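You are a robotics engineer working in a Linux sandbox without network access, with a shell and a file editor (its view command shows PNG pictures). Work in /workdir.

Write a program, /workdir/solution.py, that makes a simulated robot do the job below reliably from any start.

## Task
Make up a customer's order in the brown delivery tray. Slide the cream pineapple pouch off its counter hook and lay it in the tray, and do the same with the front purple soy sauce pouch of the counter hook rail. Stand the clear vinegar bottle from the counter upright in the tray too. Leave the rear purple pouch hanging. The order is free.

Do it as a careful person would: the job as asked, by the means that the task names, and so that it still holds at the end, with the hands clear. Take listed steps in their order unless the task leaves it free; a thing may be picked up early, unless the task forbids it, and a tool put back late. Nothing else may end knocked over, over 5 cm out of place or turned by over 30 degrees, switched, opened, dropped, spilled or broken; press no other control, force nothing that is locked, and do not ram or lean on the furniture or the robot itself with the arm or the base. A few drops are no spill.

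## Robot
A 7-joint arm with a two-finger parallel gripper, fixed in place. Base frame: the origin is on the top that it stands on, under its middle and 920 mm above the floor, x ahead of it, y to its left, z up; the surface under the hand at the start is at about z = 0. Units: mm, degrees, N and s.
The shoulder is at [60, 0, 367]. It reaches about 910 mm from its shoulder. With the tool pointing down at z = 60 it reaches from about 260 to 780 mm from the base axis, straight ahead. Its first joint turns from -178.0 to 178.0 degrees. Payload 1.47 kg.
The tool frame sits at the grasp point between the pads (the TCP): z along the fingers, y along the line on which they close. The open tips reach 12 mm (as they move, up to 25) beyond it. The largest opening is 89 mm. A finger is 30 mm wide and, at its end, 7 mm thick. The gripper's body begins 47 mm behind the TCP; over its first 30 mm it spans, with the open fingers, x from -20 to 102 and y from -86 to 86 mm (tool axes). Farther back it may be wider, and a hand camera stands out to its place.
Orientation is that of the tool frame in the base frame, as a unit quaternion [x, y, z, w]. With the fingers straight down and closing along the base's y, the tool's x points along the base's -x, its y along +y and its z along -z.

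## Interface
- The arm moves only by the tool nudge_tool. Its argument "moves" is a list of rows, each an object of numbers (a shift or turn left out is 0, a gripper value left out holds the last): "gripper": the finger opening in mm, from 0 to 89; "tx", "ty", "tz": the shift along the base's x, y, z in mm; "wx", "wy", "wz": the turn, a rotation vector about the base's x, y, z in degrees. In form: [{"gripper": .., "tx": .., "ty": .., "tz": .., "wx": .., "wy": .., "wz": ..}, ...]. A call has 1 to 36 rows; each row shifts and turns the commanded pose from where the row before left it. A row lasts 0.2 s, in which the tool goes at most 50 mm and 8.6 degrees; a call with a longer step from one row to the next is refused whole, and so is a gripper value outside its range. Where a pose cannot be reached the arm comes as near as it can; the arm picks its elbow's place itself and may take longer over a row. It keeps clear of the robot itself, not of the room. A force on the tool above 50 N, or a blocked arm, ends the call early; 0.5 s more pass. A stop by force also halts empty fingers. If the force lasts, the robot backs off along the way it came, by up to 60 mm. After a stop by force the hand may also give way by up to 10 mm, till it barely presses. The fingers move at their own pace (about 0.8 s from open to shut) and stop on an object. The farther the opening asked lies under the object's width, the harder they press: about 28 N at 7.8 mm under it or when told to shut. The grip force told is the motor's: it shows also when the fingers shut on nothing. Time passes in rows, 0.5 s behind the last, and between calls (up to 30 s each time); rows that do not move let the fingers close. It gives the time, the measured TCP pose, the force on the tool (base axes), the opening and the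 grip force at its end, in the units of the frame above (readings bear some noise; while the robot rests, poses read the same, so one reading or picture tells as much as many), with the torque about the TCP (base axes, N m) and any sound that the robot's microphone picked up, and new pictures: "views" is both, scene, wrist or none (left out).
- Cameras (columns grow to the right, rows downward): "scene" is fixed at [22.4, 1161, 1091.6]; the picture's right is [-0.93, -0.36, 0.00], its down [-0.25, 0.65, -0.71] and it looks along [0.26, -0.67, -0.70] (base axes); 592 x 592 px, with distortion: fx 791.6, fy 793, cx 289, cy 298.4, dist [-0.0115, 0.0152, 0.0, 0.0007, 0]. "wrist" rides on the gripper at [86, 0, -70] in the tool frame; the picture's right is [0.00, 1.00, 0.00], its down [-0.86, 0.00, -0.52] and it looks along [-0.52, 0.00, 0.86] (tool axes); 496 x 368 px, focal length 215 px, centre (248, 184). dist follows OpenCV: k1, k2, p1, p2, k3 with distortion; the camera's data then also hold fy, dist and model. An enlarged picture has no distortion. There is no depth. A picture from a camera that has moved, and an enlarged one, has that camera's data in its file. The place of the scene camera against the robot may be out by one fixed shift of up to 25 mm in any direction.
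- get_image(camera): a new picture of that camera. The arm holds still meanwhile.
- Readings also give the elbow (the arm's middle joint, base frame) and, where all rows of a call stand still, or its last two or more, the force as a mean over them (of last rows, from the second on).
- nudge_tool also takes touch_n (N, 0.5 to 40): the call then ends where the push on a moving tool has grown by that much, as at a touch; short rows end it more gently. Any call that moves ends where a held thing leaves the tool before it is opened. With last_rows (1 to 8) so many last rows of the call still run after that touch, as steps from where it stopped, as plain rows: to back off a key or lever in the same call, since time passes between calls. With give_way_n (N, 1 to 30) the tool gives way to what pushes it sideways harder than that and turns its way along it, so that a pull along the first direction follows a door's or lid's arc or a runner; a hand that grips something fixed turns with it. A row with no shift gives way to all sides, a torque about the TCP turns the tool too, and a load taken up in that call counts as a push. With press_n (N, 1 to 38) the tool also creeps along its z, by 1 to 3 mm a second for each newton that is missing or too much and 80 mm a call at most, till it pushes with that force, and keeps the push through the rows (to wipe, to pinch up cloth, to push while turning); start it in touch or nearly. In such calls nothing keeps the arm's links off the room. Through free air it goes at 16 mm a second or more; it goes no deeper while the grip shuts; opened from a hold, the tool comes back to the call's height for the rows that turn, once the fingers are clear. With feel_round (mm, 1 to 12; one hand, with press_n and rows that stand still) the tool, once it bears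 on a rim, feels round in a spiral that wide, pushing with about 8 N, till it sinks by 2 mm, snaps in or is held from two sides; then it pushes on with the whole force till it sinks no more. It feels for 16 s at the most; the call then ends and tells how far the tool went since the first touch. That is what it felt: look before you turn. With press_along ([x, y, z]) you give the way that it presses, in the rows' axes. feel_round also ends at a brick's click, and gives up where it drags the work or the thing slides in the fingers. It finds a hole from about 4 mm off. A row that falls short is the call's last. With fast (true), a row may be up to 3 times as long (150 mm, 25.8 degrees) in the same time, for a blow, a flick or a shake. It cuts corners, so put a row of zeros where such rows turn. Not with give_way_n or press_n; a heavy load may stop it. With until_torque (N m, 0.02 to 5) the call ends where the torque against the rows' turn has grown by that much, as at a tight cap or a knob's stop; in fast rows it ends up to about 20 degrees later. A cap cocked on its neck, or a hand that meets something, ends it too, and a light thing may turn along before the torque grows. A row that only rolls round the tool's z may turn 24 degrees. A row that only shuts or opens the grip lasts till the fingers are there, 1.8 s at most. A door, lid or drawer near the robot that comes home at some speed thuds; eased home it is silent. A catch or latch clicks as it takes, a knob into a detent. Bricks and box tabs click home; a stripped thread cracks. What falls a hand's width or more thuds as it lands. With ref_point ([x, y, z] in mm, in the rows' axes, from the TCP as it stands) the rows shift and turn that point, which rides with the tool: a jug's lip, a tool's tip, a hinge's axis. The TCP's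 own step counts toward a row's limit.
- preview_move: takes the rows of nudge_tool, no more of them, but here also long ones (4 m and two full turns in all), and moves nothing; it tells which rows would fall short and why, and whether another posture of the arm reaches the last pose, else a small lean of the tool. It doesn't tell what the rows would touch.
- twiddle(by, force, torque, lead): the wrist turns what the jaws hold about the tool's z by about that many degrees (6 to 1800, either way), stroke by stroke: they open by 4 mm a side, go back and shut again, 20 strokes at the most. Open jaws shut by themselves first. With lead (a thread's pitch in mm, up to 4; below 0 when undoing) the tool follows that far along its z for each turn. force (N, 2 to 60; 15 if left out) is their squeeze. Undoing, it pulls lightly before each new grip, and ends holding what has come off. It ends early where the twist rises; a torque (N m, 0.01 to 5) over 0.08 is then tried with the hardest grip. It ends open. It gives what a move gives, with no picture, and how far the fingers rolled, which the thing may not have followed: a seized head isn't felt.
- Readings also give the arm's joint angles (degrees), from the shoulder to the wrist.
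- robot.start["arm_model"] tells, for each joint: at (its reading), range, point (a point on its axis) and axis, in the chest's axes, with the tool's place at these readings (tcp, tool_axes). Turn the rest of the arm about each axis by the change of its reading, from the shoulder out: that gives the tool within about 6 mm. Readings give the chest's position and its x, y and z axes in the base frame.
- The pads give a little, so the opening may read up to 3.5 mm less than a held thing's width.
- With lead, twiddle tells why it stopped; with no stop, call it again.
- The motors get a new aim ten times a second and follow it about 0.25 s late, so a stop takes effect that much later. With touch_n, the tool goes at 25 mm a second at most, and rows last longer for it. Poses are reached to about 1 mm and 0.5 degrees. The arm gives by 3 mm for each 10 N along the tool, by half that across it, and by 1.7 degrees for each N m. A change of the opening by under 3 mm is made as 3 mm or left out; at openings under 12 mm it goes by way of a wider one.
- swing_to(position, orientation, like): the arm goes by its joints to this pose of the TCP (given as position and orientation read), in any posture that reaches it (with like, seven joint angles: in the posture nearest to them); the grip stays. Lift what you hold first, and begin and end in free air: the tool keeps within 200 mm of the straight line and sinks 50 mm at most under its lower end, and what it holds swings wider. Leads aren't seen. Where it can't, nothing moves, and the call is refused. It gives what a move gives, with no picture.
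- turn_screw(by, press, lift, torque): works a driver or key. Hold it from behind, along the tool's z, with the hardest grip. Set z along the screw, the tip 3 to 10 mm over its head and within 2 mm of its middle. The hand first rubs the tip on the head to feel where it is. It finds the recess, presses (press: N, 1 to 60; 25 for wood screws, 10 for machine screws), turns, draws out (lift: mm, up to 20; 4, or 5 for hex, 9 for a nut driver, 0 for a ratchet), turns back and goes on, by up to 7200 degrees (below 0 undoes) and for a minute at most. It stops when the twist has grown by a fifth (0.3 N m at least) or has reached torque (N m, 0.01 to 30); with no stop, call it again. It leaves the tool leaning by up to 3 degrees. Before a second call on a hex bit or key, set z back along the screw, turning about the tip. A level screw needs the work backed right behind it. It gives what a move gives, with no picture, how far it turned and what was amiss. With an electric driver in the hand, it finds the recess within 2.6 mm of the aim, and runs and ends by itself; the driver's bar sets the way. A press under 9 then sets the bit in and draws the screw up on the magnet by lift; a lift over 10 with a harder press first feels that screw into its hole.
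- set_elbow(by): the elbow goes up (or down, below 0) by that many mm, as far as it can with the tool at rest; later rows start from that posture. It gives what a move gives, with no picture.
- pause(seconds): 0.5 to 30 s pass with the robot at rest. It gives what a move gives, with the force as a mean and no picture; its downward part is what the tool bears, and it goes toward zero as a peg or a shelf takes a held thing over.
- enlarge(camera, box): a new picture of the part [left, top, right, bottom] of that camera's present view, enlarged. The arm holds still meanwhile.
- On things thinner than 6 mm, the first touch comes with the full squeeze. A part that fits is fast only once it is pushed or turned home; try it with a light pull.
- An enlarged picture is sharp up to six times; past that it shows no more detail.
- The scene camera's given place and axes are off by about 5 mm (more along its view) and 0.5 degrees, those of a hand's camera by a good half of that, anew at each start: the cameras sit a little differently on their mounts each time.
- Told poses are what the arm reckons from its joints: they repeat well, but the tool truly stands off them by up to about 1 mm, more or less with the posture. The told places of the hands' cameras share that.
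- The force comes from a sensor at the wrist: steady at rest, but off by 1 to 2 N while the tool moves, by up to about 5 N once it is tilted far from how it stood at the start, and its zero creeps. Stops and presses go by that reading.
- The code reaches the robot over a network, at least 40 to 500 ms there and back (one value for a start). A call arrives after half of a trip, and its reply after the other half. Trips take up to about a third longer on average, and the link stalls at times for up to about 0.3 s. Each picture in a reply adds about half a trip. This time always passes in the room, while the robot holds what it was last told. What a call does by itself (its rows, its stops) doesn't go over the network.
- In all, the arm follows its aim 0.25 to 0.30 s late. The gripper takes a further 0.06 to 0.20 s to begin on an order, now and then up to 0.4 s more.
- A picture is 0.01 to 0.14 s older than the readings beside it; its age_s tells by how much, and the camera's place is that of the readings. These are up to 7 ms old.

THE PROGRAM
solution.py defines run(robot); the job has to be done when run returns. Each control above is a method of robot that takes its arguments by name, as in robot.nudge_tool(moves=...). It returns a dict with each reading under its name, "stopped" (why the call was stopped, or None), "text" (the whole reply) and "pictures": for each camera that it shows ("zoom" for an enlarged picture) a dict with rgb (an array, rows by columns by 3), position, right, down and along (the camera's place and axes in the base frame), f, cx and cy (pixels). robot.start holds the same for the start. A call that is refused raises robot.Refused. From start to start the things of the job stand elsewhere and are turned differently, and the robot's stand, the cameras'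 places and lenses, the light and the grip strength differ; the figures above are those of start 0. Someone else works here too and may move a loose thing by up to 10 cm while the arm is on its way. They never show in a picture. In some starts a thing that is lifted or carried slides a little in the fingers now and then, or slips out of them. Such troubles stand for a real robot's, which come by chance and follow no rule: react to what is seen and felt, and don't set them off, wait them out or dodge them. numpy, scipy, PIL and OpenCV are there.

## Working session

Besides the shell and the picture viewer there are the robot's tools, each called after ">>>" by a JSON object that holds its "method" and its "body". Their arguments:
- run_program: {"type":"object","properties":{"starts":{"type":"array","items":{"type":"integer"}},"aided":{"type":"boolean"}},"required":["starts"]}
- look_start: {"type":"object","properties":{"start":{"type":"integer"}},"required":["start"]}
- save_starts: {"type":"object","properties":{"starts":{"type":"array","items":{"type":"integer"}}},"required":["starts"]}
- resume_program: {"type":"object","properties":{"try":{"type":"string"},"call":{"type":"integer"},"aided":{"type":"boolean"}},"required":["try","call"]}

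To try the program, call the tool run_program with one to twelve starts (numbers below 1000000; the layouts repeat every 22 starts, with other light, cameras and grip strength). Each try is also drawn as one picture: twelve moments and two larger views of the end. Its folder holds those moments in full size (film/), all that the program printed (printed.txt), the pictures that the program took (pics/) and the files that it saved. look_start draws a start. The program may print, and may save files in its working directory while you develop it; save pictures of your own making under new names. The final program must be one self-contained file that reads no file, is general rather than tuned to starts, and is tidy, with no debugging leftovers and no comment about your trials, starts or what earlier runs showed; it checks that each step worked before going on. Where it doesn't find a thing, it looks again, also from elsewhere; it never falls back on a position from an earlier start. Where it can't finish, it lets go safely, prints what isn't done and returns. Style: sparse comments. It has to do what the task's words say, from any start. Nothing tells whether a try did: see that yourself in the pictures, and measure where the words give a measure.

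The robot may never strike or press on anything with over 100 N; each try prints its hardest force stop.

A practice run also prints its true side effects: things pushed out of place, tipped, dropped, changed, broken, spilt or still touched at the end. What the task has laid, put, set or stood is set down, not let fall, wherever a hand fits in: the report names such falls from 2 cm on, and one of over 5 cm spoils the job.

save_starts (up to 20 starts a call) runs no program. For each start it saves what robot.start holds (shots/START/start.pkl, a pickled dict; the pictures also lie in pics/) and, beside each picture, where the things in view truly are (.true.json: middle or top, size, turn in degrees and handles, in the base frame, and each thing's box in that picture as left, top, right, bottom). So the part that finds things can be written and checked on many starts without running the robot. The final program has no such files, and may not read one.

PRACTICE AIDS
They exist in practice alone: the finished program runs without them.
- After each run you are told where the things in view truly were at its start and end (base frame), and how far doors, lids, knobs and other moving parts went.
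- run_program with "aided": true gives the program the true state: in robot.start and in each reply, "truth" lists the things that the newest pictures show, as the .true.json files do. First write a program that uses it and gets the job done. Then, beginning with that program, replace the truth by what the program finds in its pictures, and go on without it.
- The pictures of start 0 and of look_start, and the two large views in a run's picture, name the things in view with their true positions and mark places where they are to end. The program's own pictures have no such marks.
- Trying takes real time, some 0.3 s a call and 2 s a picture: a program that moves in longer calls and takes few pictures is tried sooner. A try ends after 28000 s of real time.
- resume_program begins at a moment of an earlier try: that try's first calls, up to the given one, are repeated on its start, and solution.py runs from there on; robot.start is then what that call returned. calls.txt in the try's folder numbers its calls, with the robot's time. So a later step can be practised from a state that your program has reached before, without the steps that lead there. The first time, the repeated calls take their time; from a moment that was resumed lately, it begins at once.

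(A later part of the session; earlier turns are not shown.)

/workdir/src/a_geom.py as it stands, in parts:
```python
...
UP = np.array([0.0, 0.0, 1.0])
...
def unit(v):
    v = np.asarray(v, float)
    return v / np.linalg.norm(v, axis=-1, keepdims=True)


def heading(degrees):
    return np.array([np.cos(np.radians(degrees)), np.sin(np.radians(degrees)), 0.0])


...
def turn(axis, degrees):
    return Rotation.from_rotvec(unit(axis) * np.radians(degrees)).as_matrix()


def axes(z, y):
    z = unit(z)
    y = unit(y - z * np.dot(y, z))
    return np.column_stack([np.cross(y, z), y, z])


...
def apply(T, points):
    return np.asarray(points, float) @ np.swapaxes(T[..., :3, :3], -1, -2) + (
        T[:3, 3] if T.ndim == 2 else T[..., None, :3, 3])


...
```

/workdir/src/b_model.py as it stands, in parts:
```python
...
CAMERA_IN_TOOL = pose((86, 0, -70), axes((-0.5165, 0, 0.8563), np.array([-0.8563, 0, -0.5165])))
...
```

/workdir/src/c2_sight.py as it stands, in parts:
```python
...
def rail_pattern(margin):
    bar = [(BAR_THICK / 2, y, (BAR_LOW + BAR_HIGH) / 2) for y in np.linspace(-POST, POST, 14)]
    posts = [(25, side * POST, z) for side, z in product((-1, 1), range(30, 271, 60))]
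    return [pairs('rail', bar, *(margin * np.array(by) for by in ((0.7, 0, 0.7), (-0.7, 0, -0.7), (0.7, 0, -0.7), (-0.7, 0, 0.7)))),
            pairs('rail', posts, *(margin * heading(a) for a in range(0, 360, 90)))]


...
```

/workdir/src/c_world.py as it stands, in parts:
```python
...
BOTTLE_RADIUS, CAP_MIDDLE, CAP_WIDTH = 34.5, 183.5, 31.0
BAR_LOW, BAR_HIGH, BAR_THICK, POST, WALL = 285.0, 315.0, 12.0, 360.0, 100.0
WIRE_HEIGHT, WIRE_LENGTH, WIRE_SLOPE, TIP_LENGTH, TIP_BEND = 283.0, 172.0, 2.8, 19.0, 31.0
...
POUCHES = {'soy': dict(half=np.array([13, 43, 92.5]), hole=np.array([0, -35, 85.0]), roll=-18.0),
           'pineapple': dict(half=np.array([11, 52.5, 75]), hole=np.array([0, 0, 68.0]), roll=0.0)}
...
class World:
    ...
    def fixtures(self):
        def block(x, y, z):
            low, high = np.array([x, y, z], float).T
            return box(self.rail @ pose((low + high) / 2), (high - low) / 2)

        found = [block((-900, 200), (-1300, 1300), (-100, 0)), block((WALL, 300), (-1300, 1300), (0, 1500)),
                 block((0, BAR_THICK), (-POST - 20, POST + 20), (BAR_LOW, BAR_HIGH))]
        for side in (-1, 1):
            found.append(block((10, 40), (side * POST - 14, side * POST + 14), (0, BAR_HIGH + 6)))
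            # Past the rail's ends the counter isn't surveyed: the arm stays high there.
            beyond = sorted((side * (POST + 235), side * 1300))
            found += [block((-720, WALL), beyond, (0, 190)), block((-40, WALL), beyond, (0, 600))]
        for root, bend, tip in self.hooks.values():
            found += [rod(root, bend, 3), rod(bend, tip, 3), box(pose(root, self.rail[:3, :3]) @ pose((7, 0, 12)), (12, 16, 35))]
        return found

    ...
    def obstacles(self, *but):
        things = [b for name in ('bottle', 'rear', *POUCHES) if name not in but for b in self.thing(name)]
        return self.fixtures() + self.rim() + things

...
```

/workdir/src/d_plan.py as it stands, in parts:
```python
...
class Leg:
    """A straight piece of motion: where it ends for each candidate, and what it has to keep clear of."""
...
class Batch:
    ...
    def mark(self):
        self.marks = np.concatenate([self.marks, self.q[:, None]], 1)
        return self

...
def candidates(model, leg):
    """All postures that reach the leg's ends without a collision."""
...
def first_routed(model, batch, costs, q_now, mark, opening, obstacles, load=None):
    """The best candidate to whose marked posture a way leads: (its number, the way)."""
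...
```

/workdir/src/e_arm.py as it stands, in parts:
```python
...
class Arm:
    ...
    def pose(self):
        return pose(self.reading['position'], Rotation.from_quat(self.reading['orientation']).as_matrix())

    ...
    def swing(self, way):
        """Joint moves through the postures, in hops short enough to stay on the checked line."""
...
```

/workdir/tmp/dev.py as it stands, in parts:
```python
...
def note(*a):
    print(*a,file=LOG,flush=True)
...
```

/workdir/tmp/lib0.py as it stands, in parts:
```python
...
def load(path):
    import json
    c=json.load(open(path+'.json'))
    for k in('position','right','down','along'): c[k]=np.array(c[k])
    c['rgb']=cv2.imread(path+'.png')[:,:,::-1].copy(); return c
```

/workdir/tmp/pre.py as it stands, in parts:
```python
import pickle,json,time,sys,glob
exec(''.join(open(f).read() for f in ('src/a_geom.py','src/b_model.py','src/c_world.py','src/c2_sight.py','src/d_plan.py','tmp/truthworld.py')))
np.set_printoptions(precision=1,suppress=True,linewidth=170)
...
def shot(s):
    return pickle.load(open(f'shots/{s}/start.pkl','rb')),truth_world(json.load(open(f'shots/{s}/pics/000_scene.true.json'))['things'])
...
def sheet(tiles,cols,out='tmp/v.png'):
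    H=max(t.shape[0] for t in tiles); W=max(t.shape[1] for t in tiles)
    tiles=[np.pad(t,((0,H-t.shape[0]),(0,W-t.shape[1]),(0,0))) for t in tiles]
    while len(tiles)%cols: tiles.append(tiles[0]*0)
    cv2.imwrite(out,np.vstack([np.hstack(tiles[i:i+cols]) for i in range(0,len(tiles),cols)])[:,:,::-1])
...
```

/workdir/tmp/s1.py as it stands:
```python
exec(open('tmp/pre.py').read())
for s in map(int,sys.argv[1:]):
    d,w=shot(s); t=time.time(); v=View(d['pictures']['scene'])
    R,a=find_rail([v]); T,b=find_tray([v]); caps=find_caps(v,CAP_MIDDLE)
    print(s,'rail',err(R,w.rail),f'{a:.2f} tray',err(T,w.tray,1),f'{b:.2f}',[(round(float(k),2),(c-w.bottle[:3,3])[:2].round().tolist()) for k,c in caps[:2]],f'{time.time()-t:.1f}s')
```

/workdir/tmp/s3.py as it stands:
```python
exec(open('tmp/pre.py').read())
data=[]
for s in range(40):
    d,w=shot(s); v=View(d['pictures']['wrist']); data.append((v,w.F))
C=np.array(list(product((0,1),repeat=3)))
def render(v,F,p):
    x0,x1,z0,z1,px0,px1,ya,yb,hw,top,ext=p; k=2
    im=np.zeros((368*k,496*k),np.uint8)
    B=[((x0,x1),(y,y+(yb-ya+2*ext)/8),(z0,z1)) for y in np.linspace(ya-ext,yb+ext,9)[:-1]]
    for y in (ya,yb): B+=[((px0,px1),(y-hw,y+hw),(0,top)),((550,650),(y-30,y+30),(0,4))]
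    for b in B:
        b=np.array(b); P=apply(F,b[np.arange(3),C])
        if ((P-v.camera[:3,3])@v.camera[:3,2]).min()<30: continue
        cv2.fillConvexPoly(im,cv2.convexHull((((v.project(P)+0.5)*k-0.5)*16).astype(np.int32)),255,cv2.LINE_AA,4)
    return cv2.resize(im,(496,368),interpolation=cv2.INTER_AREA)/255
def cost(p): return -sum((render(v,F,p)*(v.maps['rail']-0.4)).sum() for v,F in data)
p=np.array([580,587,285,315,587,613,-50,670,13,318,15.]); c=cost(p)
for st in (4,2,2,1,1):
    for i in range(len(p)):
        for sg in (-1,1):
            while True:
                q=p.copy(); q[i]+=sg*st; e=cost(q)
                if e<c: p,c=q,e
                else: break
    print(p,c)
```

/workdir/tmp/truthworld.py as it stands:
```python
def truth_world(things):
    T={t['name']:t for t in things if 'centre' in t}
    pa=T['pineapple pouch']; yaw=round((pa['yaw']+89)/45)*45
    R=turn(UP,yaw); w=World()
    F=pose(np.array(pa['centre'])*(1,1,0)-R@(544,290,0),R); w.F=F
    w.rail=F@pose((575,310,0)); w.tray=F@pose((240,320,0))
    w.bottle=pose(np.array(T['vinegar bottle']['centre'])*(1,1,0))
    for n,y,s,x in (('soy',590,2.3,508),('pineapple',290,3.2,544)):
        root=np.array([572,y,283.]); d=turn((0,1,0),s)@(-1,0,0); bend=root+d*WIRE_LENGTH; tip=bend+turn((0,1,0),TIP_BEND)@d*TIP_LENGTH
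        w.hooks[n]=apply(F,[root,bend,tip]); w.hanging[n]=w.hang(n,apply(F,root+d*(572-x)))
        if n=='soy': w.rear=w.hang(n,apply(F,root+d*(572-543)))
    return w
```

View /workdir/tmp/v.png

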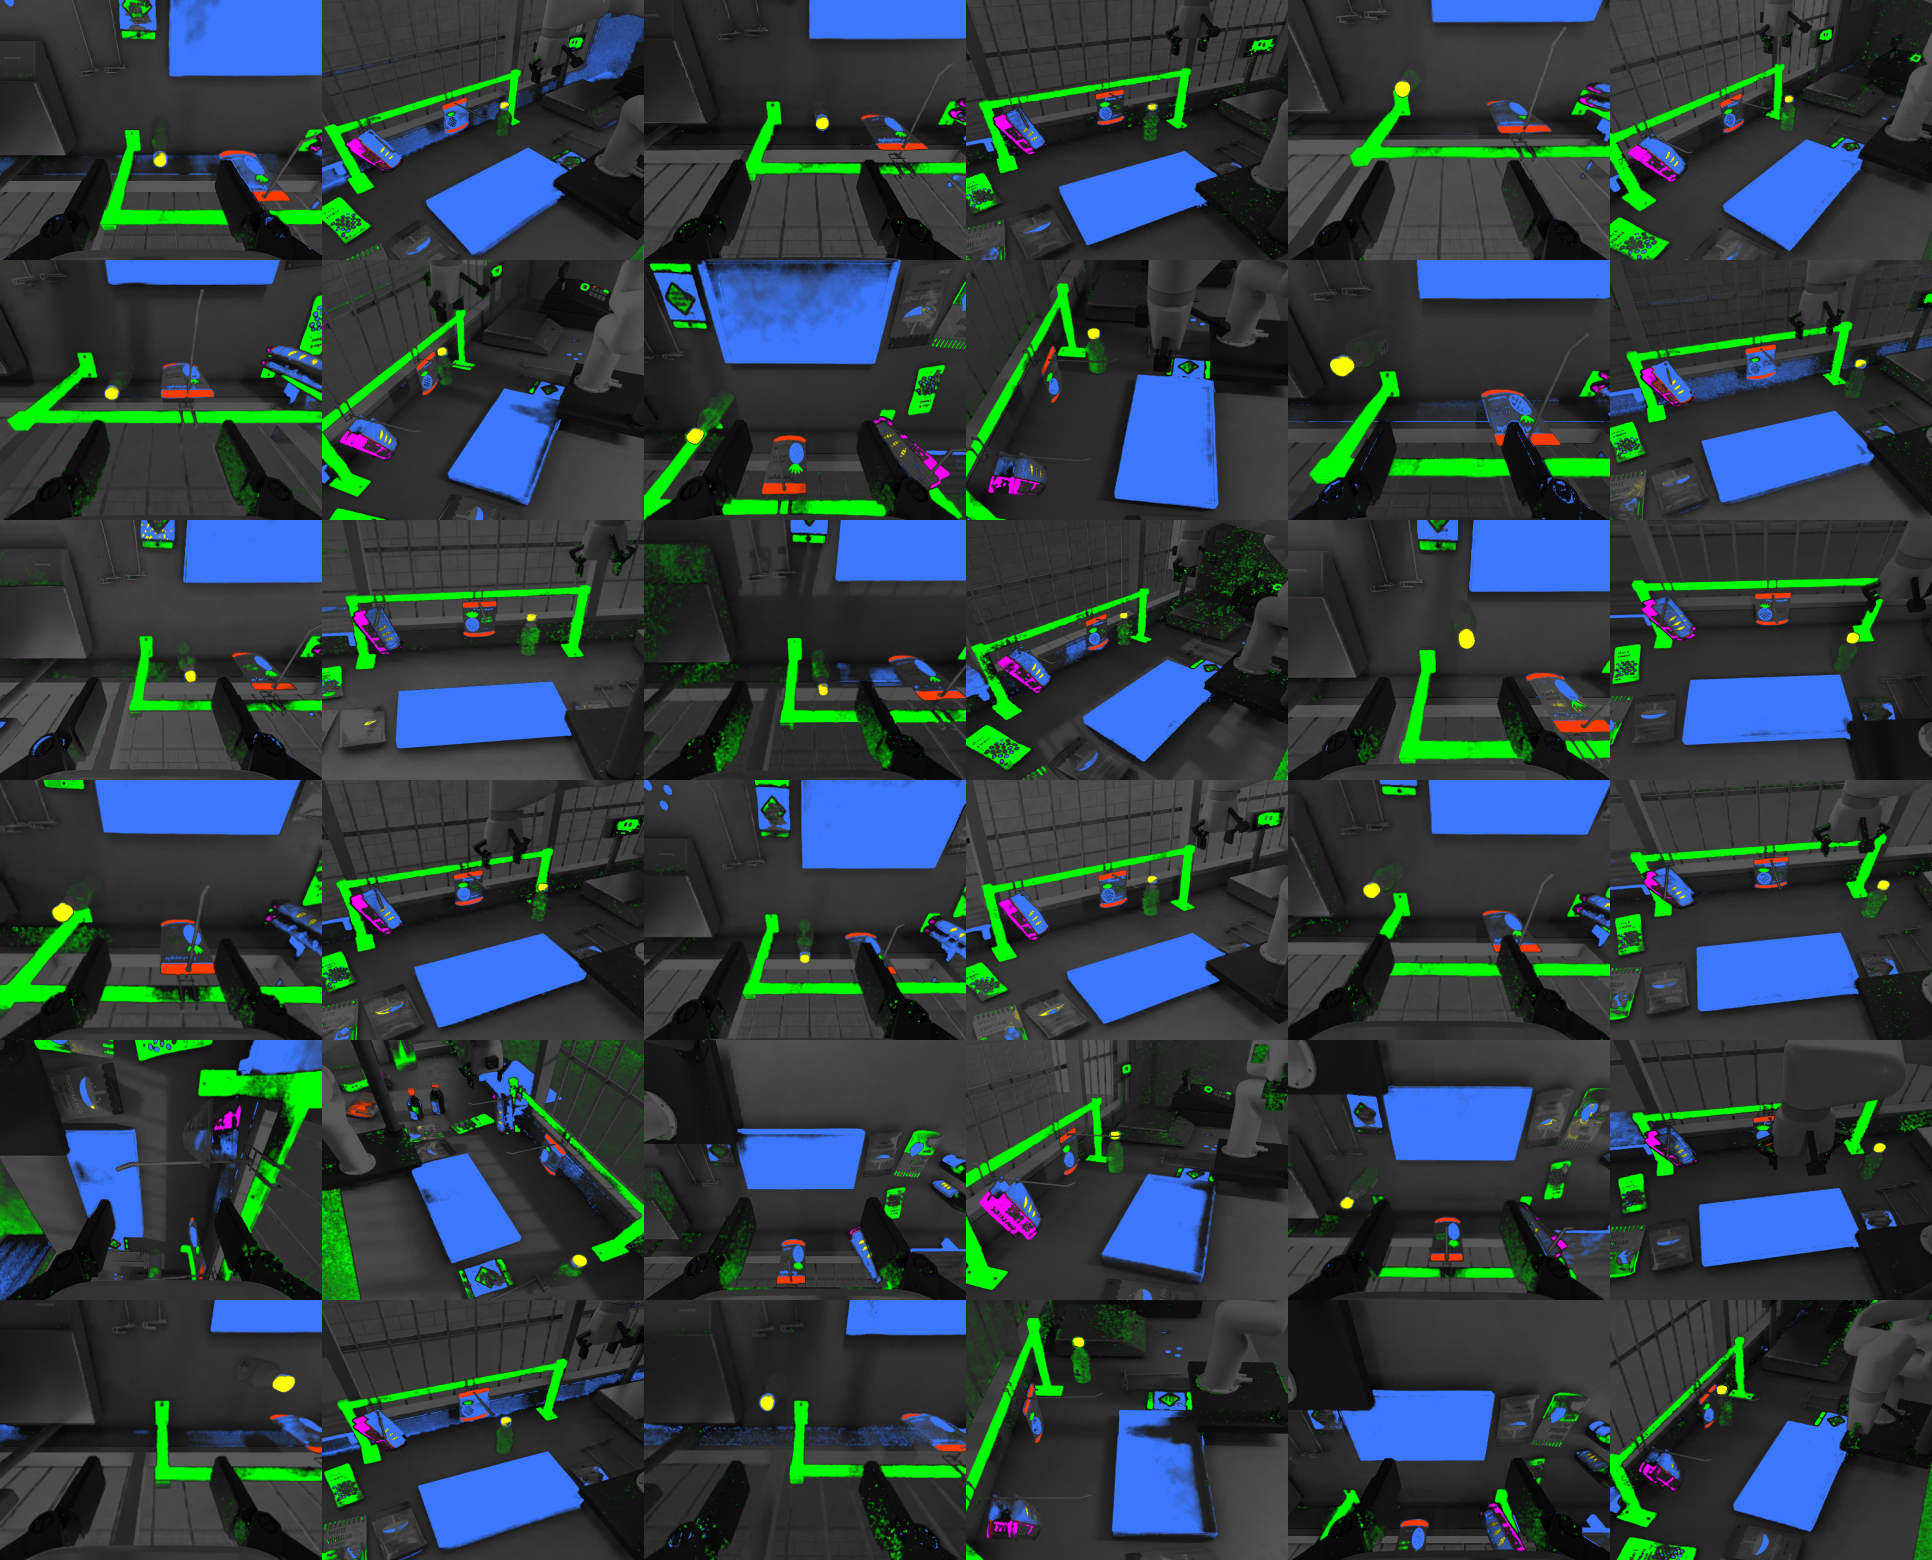

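```bash
cd /workdir && python3 - <<'E'
s=open('tmp/s3.py').read()
s=s.replace("def cost(p): return -sum((render(v,F,p)*(v.maps['rail']-0.4)).sum() for v,F in data)","""yy,xx=np.mgrid[:368,:496]; free=((yy<222)|(np.abs(xx-248)<68)|((np.abs(xx-248)>175)&(yy<285)))&(yy<350)
def cost(p): return -sum((render(v,F,p)*(v.maps['rail']-0.55)*free).sum() for v,F in data)""").replace("(4,2,2,1,1)","(2,2,1,1,1)")
open('tmp/s3.py','w').write(s)
E
python3 tmp/s3.py
```

```text
[586. 587. 287. 311. 595. 595. -56. 668.  13. 312.  15.] -29983.672760656886
[586. 587. 287. 311. 597. 597. -56. 668.  13. 310.  15.] -30092.234295842813
[586. 588. 287. 311. 599. 599. -57. 668.  14. 309.  14.] -30301.097916194623
[586. 588. 287. 311. 599. 599. -57. 669.  14. 310.  13.] -30314.972641217013
[586. 588. 287. 311. 599. 599. -57. 669.  14. 310.  13.] -30314.972641217013
```

```bash
cd /workdir && python3 - <<'E'
s=open('tmp/s3.py').read()
s=s[:s.index("p=np.array([580")]+"""
def full(q): return [q[0]-3,q[0]+3,q[1]-15,q[1]+15,q[2]-12.5,q[2]+12.5,q[3],q[4],12.5,q[1]+15,q[5]]
p=np.array([584,300,600,-50,670,15.]); c=cost(full(p))
for st in (2,1,1):
    for i in range(len(p)):
        for sg in (-1,1):
            while True:
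                q=p.copy(); q[i]+=sg*st; e=cost(full(q))
                if e<c: p,c=q,e
                else: break
    print(p,c)
tiles=[]
for s in (1,10,12,19,21,26):
    v,F=data[s]; r=render(v,F,full(p)); m=v.maps['rail']; tiles.append(cv2.resize((np.dstack([r,m,m*0])*255).astype(np.uint8),None,fx=1.3,fy=1.3))
sheet(tiles,3)
"""
s=s.replace("255,cv2.LINE_AA,4)","255,8,4)").replace("k=2","k=4").replace("-0.55)","-0.4)")
open('tmp/s3.py','w').write(s)
E
python3 tmp/s3.py
```

```text
[586. 300. 594. -54. 670.  15.] -49632.49119372302
[587. 299. 598. -56. 669.  14.] -50429.14964151231
[588. 299. 600. -56. 669.  14.] -50631.15475605592
```

View /workdir/tmp/v.png

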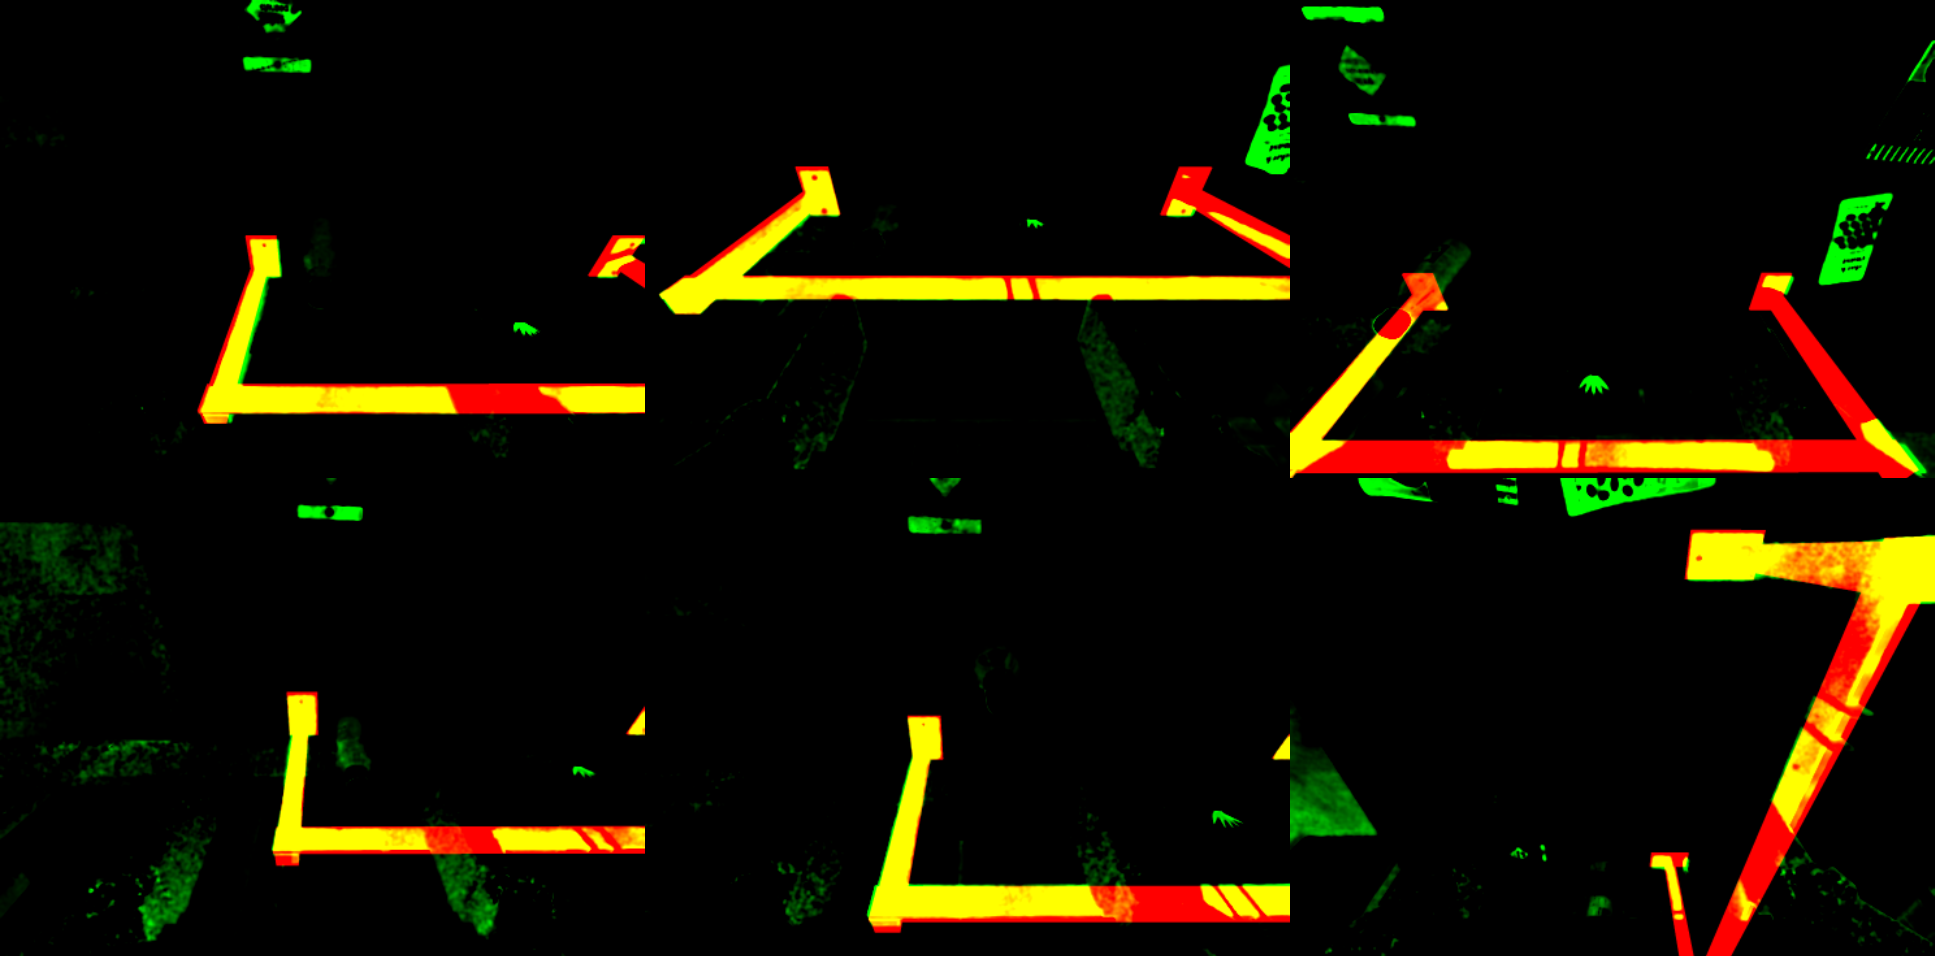

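```bash
cd /workdir && python3 - <<'E'
s=open('src/c_world.py').read()
s=s.replace("285.0, 315.0, 12.0, 360.0, 100.0","285.0, 315.0, 7.0, 362.5, 92.0").replace("block((10, 40), (side","block((3, 33), (side")
open('src/c_world.py','w').write(s)
s=open('tmp/truthworld.py').read()
s=s.replace("pose((575,310,0))","pose((584,307.5,0))")
open('tmp/truthworld.py','w').write(s)
s=open('src/c2_sight.py').read()
s=s.replace("posts = [(25, side * POST, z) for side, z in product((-1, 1), range(30, 271, 60))]","posts = [(17, side * POST, z) for side, z in product((-1, 1), range(50, 251, 50))]")
open('src/c2_sight.py','w').write(s)
E
python3 tmp/s1.py $(seq 0 39) 2>&1 | sed 's/  */ /g' | cut -c1-90
```

```text
0 rail [ 20.5 -14.1 -0.5] 0.51 tray [ 8.2 -12.2 -0.1] 0.50 [(1.27, [18.0, -21.0])] 1.5s
1 rail [ 9.9 8.7 -2.9] 0.52 tray [-4.5 3.4 0.2] 0.45 [(1.07, [7.0, -1.0]), (0.17, [19.0, 5
2 rail [22.4 17.9 -0.8] 0.39 tray [13.5 20.3 -0.1] 0.51 [(1.19, [29.0, 5.0]), (0.17, [97.0
3 rail [ 6.7 8.8 -3.5] 0.37 tray [ 7.3 -6.6 0.3] 0.54 [(1.12, [19.0, -20.0]), (0.4, [-360.
4 rail [11.5 4.9 0. ] 0.59 tray [-5.4 8.8 -0.3] 0.52 [(1.18, [2.0, -0.0]), (0.18, [-1051.0
5 rail [ 0.3 4.4 -0.3] 0.53 tray [5.6 2.4 0.3] 0.52 [(0.9, [7.0, -0.0]), (0.18, [-7.0, 458
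6 rail [17.3 4. 0. ] 0.48 tray [ 7.7 6.8 -0.1] 0.47 [(1.19, [23.0, -14.0]), (0.19, [73.0, 
7 rail [ 8.9 11.5 -3. ] 0.31 tray [13.4 -7.4 0.3] 0.61 [(1.15, [23.0, -24.0]), (0.17, [111
8 rail [ 25.4 -17.2 -1.9] 0.56 tray [ 7.7 -19.2 -0.6] 0.44 [(1.32, [23.0, -32.0]), (0.18, 
9 rail [ 8.3 -24.6 -0.2] 0.52 tray [-5.8 -3.2 -0.3] 0.60 [(1.26, [-4.0, -23.0])] 1.5s
10 rail [6.4 5. 0.2] 0.52 tray [-2.3 13.6 -0.2] 0.49 [(1.23, [2.0, 11.0]), (0.17, [-74.0, 
11 rail [-9.3 7.6 -0.6] 0.48 tray [-16.7 -3. -0.5] 0.61 [(0.92, [1.0, -3.0]), (0.11, [93.0
12 rail [ 0.6 -15. 0.2] 0.52 tray [-12.6 -2.4 0.5] 0.62 [(1.3, [-6.0, -11.0]), (0.08, [13.
13 rail [ 41.1 -15.6 -3.7] 0.43 tray [ 7.9 -15.6 -0.1] 0.39 [(1.13, [-20.0, -55.0]), (0.23
14 rail [ 14.7 -17.9 -0.4] 0.56 tray [ 2. -16.1 -0.2] 0.54 [(1.32, [7.0, -26.0]), (0.06, [
15 rail [ 8.5 -4.3 -0.8] 0.49 tray [12.8 -4.7 -0.3] 0.56 [(1.11, [21.0, -13.0]), (0.18, [8
16 rail [ 15. -14.4 -0. ] 0.65 tray [ 4.6 -18.6 1.1] 0.58 [(1.18, [9.0, -20.0]), (0.03, [-
17 rail [-13. 27.8 0.1] 0.51 tray [-1.5 14.7 0. ] 0.63 [(0.94, [-4.0, 16.0]), (0.2, [-113.
18 rail [11.6 11.6 -2.4] 0.52 tray [0.7 7.6 0.3] 0.57 [(1.28, [10.0, 1.0]), (0.2, [18.0, 5
19 rail [ 17.3 -11.2 -4.4] 0.49 tray [ -1.4 -18.7 -1.2] 0.47 [(1.09, [8.0, -32.0]), (0.22,
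20 rail [ 46.8 -19.7 -3.9] 0.47 tray [11.5 -9. -1.4] 0.36 [(1.25, [-7.0, -58.0]), (0.27, [
21 rail [ 1.4 6.8 -1. ] 0.38 tray [10.8 11.1 -0.6] 0.65 [(1.24, [10.0, 7.0]), (0.21, [92.0
22 rail [ 1.8 17.2 -0.4] 0.35 tray [-8.8 4.3 -0.5] 0.59 [(1.02, [1.0, -1.0]), (0.09, [-58.
23 rail [ 7.4 -31. -0.8] 0.47 tray [ -8.8 -19.1 0.4] 0.47 [(1.4, [-4.0, -30.0]), (0.17, [-
24 rail [-16.1 15.5 1. ] 0.55 tray [-7.2 4.5 0.5] 0.60 [(1.25, [-5.0, 8.0]), (0.25, [77.0,
25 rail [-1.6 -7.3 1.1] 0.45 tray [ -4. -10.5 0.2] 0.40 [(1.27, [2.0, -23.0]), (0.06, [24.
26 rail [ 9.6 13.1 -0.4] 0.36 tray [-1.2 3.5 -0.3] 0.68 [(1.01, [1.0, 1.0]), (0.15, [-731.
27 rail [14.5 12.9 0.2] 0.39 tray [4.4 3.4 0.2] 0.67 [(1.18, [9.0, 1.0])] 1.4s
28 rail [-2.5 10. 0.4] 0.48 tray [ 0.9 -0.3 0.2] 0.59 [(1.15, [11.0, -5.0]), (0.19, [34.0,
29 rail [-16.8 8.1 0.3] 0.55 tray [-15.3 -4.2 -0.3] 0.55 [(1.26, [-13.0, -5.0]), (0.05, [8
30 rail [13.1 13.5 0.1] 0.63 tray [7.5 4.8 0.5] 0.60 [(1.16, [10.0, 10.0]), (0.53, [-907.0
31 rail [ 2.3 -9.4 -0.6] 0.62 tray [ 0.8 -5.3 -0.9] 0.69 [(1.25, [-3.0, -6.0])] 1.5s
32 rail [ 5.6 -7.2 -3.1] 0.54 tray [ -0. -13.2 -0.3] 0.49 [(0.96, [4.0, -14.0]), (0.19, [-
33 rail [-9.9 16.9 -0.5] 0.43 tray [-21.5 7.4 -0.3] 0.53 [(1.09, [-0.0, 4.0]), (0.14, [98.
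34 rail [ 18.7 -10.3 0.9] 0.47 tray [25.3 -9.5 0.9] 0.45 [(0.72, [32.0, -50.0]), (0.3, [15
35 rail [ -5.8 -48.4 0.2] 0.51 tray [ -2.7 -22.4 0.9] 0.36 [(1.35, [-28.0, -28.0])] 1.4s
36 rail [11.4 11.9 -3.1] 0.56 tray [-1.8 2.5 0.3] 0.53 [(0.95, [8.0, -1.0]), (0.16, [111.0
37 rail [-4.8 14.9 -0.9] 0.35 tray [-3.1 -5.2 -0.2] 0.63 [(1.16, [4.0, -10.0]), (0.15, [36
38 rail [ 11.6 -39.9 -1.9] 0.52 tray [ -5.1 -28.9 -1. ] 0.42 [(1.27, [6.0, -34.0]), (0.14,
39 rail [ 12.4 -22.4 0.6] 0.48 tray [ 5.5 -24.5 0.2] 0.53 [(1.11, [15.0, -31.0]), (0.1, [-
```

```bash
cd /workdir && cat >> src/d_plan.py <<'E'


def plan_look(model, obstacles, q_now, opening, target, eyes, across):
    """A way to a place where the hand camera sees the target above the fingers, from the first of the eyes in reach."""
    poses, costs = [], []
    for (rank, eye), roll in product(enumerate(eyes), range(0, 360, 20)):
        along = unit(target - eye)
        R = axes(along, turn(along, roll) @ np.cross(along, across)) @ turn((1, 0, 0), -14)
        poses.append(pose(eye, R) @ np.linalg.inv(CAMERA_IN_TOOL))
        costs.append(4 * rank + 12 * (1 - abs(R[:, 0] @ across)))
    batch = candidates(model, Leg(poses, opening, obstacles, margin=30)).mark()
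    return first_routed(model, batch, np.array(costs), q_now, 0, opening, obstacles)[1]
E
cat > tmp/x2.py <<'E'
def run(robot):
    arm=Arm(robot); M=arm.model; w=truth_world(robot.start['truth'])
    def look(tag,target,eyes,across):
        t=time.time()
        way=plan_look(M,w.obstacles(),arm.q,89,target,eyes,across); t=time.time()-t; arm.swing(way)
        pic=robot.get_image(camera='wrist')['pictures']['wrist']; pics[tag]=pic
        note(tag,apply(np.linalg.inv(w.F),pic['position']),f'{t:.1f}s')
    pics={}
    R=w.rail
    look('over',apply(R,(-190,0,100)),apply(R,[(x,y,z) for z,x,y in product((640,560),(-400,-320),(0,100,-100))]),R[:3,1])
    for n in ('soy','pineapple'):
        hole=apply(w.hanging[n],POUCHES[n]['hole']); mid=w.hooks[n][:2].mean(0)
        side=np.sign((M.point[0]-hole)@R[:3,1])
        for el in (55,22):
            eyes=[hole+d*R[:3,:3]@(0,s*np.cos(np.radians(e)),np.sin(np.radians(e))) for s,e,d in product((side,-side),(el,el-8,el+8),(260,320))]
            look(n+str(el),(hole+mid)/2-20*UP,eyes,R[:3,0])
    cap=apply(w.bottle,CAP_MIDDLE*UP)
    look('cap',cap,[cap+d*R[:3,:3]@(heading(a)*np.cos(np.radians(e))+UP*np.sin(np.radians(e))) for e,a,d in product((40,30),(180,140,220),(300,))],R[:3,1])
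    pickle.dump((pics,robot.start['truth'],robot.start['pictures']),open('looks.pkl','wb'))
import time,pickle
E
cat > tmp/build.sh <<'E'
#!/bin/bash
cd /workdir; cat src/a_geom.py src/b_model.py src/c_world.py src/c2_sight.py src/d_plan.py src/e_arm.py tmp/dev.py "$@" > solution.py; python3 -m py_compile solution.py
E
chmod +x tmp/build.sh; tmp/build.sh tmp/truthworld.py tmp/x2.py
```

```text
(no output)
```

>>> {"method": "run_program", "body": {"starts": [0,4,13,15,17,19,26,34], "aided": true}}

```text
start 0: the program ran to its end; ended at 26 s after 15 calls; force stops 0; side effects: none; picture: runs/012_start0/film.png
truly, at the start (base frame, mm): soy sauce pouch middle [508.0, 597.0, 194.0], turned -89.0 degrees; delivery tray top [240.0, 320.0, 4.0], turned 0.0 degrees; pineapple pouch middle [544.0, 290.0, 216.0], turned -89.0 degrees; vinegar bottle middle [575.0, 143.0, 94.0], turned 2.0 degrees; delivery tray middle [240.0, 320.0, 20.0], turned 0.0 degrees; coconut milk pouch middle [225.0, 650.0, 9.0], turned -84.0 degrees
truly, at the end (base frame, mm): soy sauce pouch middle [508.0, 597.0, 194.0], turned -89.0 degrees; delivery tray top [240.0, 320.0, 4.0], turned 0.0 degrees; pineapple pouch middle [544.0, 290.0, 216.0], turned -89.0 degrees; vinegar bottle middle [575.0, 143.0, 94.0], turned 2.0 degrees; third counter hook middle [486.0, 290.0, 294.0], turned -90.0 degrees; bottle cap middle [575.0, 143.0, 183.0], turned 2.0 degrees; spare hook middle [237.0, -76.0, 9.0], turned 36.0 degrees

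start 4: the program ran to its end; ended at 19 s after 17 calls; force stops 0; side effects: none; picture: runs/012_start4/film.png
truly, at the start (base frame, mm): soy sauce pouch middle [53.0, 558.0, 194.0], turned 1.0 degrees; delivery tray top [330.0, 290.0, 4.0], turned 90.0 degrees; pineapple pouch middle [360.0, 594.0, 216.0], turned 1.0 degrees; vinegar bottle middle [730.0, 460.0, 94.0], turned 2.0 degrees; third counter hook middle [360.0, 536.0, 294.0], turned 0.0 degrees; first counter hook middle [60.0, 536.0, 294.0], turned 0.0 degrees; delivery tray middle [330.0, 290.0, 20.0], turned 90.0 degrees
truly, at the end (base frame, mm): soy sauce pouch middle [53.0, 558.0, 194.0], turned 1.0 degrees; delivery tray top [330.0, 290.0, 4.0], turned 90.0 degrees; pineapple pouch middle [360.0, 594.0, 216.0], turned 1.0 degrees; vinegar bottle middle [730.0, 460.0, 94.0], turned 2.0 degrees; bottle cap middle [730.0, 460.0, 183.0], turned 2.0 degrees; spare hook middle [726.0, 287.0, 9.0], turned 126.0 degrees; peanut bag middle [650.0, 249.0, 10.0], turned -2.0 degrees; spare hook middle [818.0, 296.0, 9.0], turned 130.0 degrees

start 13: the program ran to its end; ended at 20 s after 19 calls; force stops 0; side effects: none; picture: runs/012_start13/film.png
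truly, at the start (base frame, mm): soy sauce pouch middle [781.0, 63.0, 194.0], turned -134.0 degrees; delivery tray top [396.0, 57.0, 4.0], turned -45.0 degrees; pineapple pouch middle [590.0, -179.0, 216.0], turned -134.0 degrees; vinegar bottle middle [221.0, -407.0, 94.0], turned -12.0 degrees; third counter hook middle [549.0, -139.0, 294.0], turned -135.0 degrees; bottle cap middle [221.0, -407.0, 183.0], turned -12.0 degrees
truly, at the end (base frame, mm): soy sauce pouch middle [781.0, 63.0, 194.0], turned -134.0 degrees; delivery tray top [396.0, 57.0, 4.0], turned -45.0 degrees; pineapple pouch middle [590.0, -179.0, 216.0], turned -134.0 degrees; vinegar bottle middle [221.0, -407.0, 94.0], turned -12.0 degrees; bottle cap middle [221.0, -407.0, 183.0], turned -12.0 degrees; spare hook middle [55.0, -293.0, 9.0], turned -5.0 degrees; spare hook middle [114.0, -221.0, 9.0], turned -9.0 degrees; peanut bag middle [141.0, -141.0, 10.0], turned -137.0 degrees; shop scale middle [14.0, -622.0, 210.0], turned -135.0 degrees

start 15: the program ran to its end; ended at 26 s after 16 calls; force stops 0; side effects: none; picture: runs/012_start15/film.png
truly, at the start (base frame, mm): soy sauce pouch middle [508.0, 697.0, 194.0], turned -89.0 degrees; delivery tray top [240.0, 420.0, 4.0], turned 0.0 degrees; pineapple pouch middle [544.0, 390.0, 216.0], turned -89.0 degrees; vinegar bottle middle [461.0, 46.0, 94.0], turned -179.0 degrees; third counter hook middle [486.0, 390.0, 294.0], turned -90.0 degrees; bottle cap middle [461.0, 46.0, 183.0], turned -179.0 degrees; delivery tray middle [240.0, 420.0, 20.0], turned 0.0 degrees; first counter hook middle [486.0, 690.0, 294.0], turned -90.0 degrees
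truly, at the end (base frame, mm): soy sauce pouch middle [508.0, 697.0, 194.0], turned -89.0 degrees; delivery tray top [240.0, 420.0, 4.0], turned 0.0 degrees; pineapple pouch middle [544.0, 390.0, 216.0], turned -89.0 degrees; vinegar bottle middle [461.0, 46.0, 94.0], turned -179.0 degrees; bottle cap middle [461.0, 46.0, 183.0], turned -179.0 degrees; third counter hook middle [486.0, 390.0, 294.0], turned -90.0 degrees; spare hook middle [237.0, 24.0, 9.0], turned 36.0 degrees; peanut bag middle [199.0, 100.0, 10.0], turned -92.0 degrees; spare hook middle [246.0, -68.0, 9.0], turned 40.0 degrees

start 17: the program ran to its end; ended at 31 s after 17 calls; force stops 0; side effects: none; picture: runs/012_start17/film.png
truly, at the start (base frame, mm): soy sauce pouch middle [508.0, 697.0, 194.0], turned -89.0 degrees; delivery tray top [240.0, 420.0, 4.0], turned 0.0 degrees; pineapple pouch middle [544.0, 390.0, 216.0], turned -89.0 degrees; vinegar bottle middle [600.0, 207.0, 94.0], turned 143.0 degrees; third counter hook middle [486.0, 390.0, 294.0], turned -90.0 degrees; bottle cap middle [600.0, 207.0, 183.0], turned 143.0 degrees
truly, at the end (base frame, mm): soy sauce pouch middle [508.0, 697.0, 194.0], turned -89.0 degrees; delivery tray top [240.0, 420.0, 4.0], turned 0.0 degrees; pineapple pouch middle [544.0, 390.0, 216.0], turned -89.0 degrees; vinegar bottle middle [600.0, 207.0, 94.0], turned 143.0 degrees; third counter hook middle [486.0, 390.0, 294.0], turned -90.0 degrees; bottle cap middle [600.0, 207.0, 183.0], turned 143.0 degrees; spare hook middle [237.0, 24.0, 9.0], turned 36.0 degrees

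start 19: the program ran to its end; ended at 22 s after 17 calls; force stops 0; side effects: none; picture: runs/012_start19/film.png
truly, at the start (base frame, mm): soy sauce pouch middle [508.0, 597.0, 194.0], turned -89.0 degrees; delivery tray top [240.0, 320.0, 4.0], turned 0.0 degrees; pineapple pouch middle [544.0, 290.0, 216.0], turned -89.0 degrees; vinegar bottle middle [628.0, 43.0, 94.0], turned -59.0 degrees; bottle cap middle [628.0, 43.0, 183.0], turned -59.0 degrees; third counter hook middle [486.0, 290.0, 294.0], turned -90.0 degrees; spare hook middle [237.0, -76.0, 9.0], turned 36.0 degrees; spare hook middle [246.0, -168.0, 9.0], turned 40.0 degrees
truly, at the end (base frame, mm): soy sauce pouch middle [508.0, 597.0, 194.0], turned -89.0 degrees; delivery tray top [240.0, 320.0, 4.0], turned 0.0 degrees; pineapple pouch middle [544.0, 290.0, 216.0], turned -89.0 degrees; vinegar bottle middle [628.0, 43.0, 94.0], turned -59.0 degrees; bottle cap middle [628.0, 43.0, 183.0], turned -59.0 degrees; third counter hook middle [486.0, 290.0, 294.0], turned -90.0 degrees; spare hook middle [237.0, -76.0, 9.0], turned 36.0 degrees

start 26: the program ran to its end; ended at 27 s after 20 calls; force stops 0; side effects: none; picture: runs/012_start26/film.png
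truly, at the start (base frame, mm): soy sauce pouch middle [53.0, 558.0, 194.0], turned 1.0 degrees; delivery tray top [330.0, 290.0, 4.0], turned 90.0 degrees; pineapple pouch middle [360.0, 594.0, 216.0], turned 1.0 degrees; vinegar bottle middle [730.0, 460.0, 94.0], turned 2.0 degrees; first counter hook middle [60.0, 536.0, 294.0], turned 0.0 degrees; soy sauce pouch middle [53.0, 593.0, 192.0], turned 2.0 degrees; third counter hook middle [360.0, 536.0, 294.0], turned 0.0 degrees; bottle cap middle [-300.0, 410.0, 181.0], turned 0.0 degrees; dark roast coffee packet middle [-130.0, 519.0, 8.0], turned 10.0 degrees; bottle cap middle [-290.0, 300.0, 178.0], turned 0.0 degrees
truly, at the end (base frame, mm): soy sauce pouch middle [53.0, 558.0, 194.0], turned 1.0 degrees; delivery tray top [330.0, 290.0, 4.0], turned 90.0 degrees; pineapple pouch middle [360.0, 594.0, 216.0], turned 1.0 degrees; vinegar bottle middle [730.0, 460.0, 94.0], turned 2.0 degrees; bottle cap middle [730.0, 460.0, 183.0], turned 2.0 degrees; spare hook middle [726.0, 287.0, 9.0], turned 126.0 degrees; peanut bag middle [650.0, 249.0, 10.0], turned -2.0 degrees; spare hook middle [818.0, 296.0, 9.0], turned 130.0 degrees

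start 34: the program ran to its end; ended at 23 s after 15 calls; force stops 0; side effects: none; picture: runs/012_start34/film.png
truly, at the start (base frame, mm): soy sauce pouch middle [508.0, 697.0, 194.0], turned -89.0 degrees; delivery tray top [240.0, 420.0, 4.0], turned 0.0 degrees; pineapple pouch middle [544.0, 390.0, 216.0], turned -89.0 degrees; vinegar bottle middle [494.0, 135.0, 94.0], turned -86.0 degrees
truly, at the end (base frame, mm): soy sauce pouch middle [508.0, 697.0, 194.0], turned -89.0 degrees; delivery tray top [240.0, 420.0, 4.0], turned 0.0 degrees; pineapple pouch middle [544.0, 390.0, 216.0], turned -89.0 degrees; vinegar bottle middle [494.0, 135.0, 94.0], turned -86.0 degrees; bottle cap middle [494.0, 135.0, 183.0], turned -86.0 degrees; third counter hook middle [486.0, 390.0, 294.0], turned -90.0 degrees; spare hook middle [237.0, 24.0, 9.0], turned 36.0 degrees; peanut bag middle [199.0, 100.0, 10.0], turned -92.0 degrees; spare hook middle [246.0, -68.0, 9.0], turned 40.0 degrees
```

```bash
cd /workdir && cat >> tmp/pre.py <<'E'
def looks(s):
    pics,truth,first=pickle.load(open(f'runs/012_start{s}/looks.pkl','rb')); return pics,shot(s)[1],first
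LS=(0,4,13,15,17,19,26,34)
E
cat > tmp/s5.py <<'E'
exec(open('tmp/pre.py').read())
tiles=[]
for s in (0,4,15,17,26):
    pics,w,first=looks(s); tiles+=[p['rgb'] for k,p in pics.items() if k in('over','soy55','soy22','pineapple55')]
sheet(tiles,4)
E
python3 tmp/s5.py; grep -hv "swing" runs/012_start{0,15,4}/log.txt
```

```text
over [185.6 306.2 639. ] 0.1s
soy55 [506.9 441.1 497.7] 0.1s
soy22 [509.  350.  382.7] 0.1s
pineapple55 [544.3 143.1 497.2] 0.1s
pineapple22 [544.9  51.  382.5] 0.0s
cap [346.4 142.6 376.4] 0.1s
over [184.8 306.2 639.4] 0.2s
soy55 [508.7 439.8 497.4] 0.1s
soy22 [509.2 349.4 383.3] 0.1s
pineapple55 [544.6 142.8 496.7] 0.1s
pineapple22 [544.5  50.1 382.1] 0.0s
cap [285.   92.3 376.1] 0.1s
over [184.1 308.  639.2] 0.2s
soy55 [506.8 739.  497.3] 0.1s
soy22 [508.  349.9 383. ] 0.1s
pineapple55 [543.2 438.4 496.9] 0.1s
pineapple22 [543.1 530.5 381.6] 0.1s
cap [178.9 -80.  374.9] 0.1s
```

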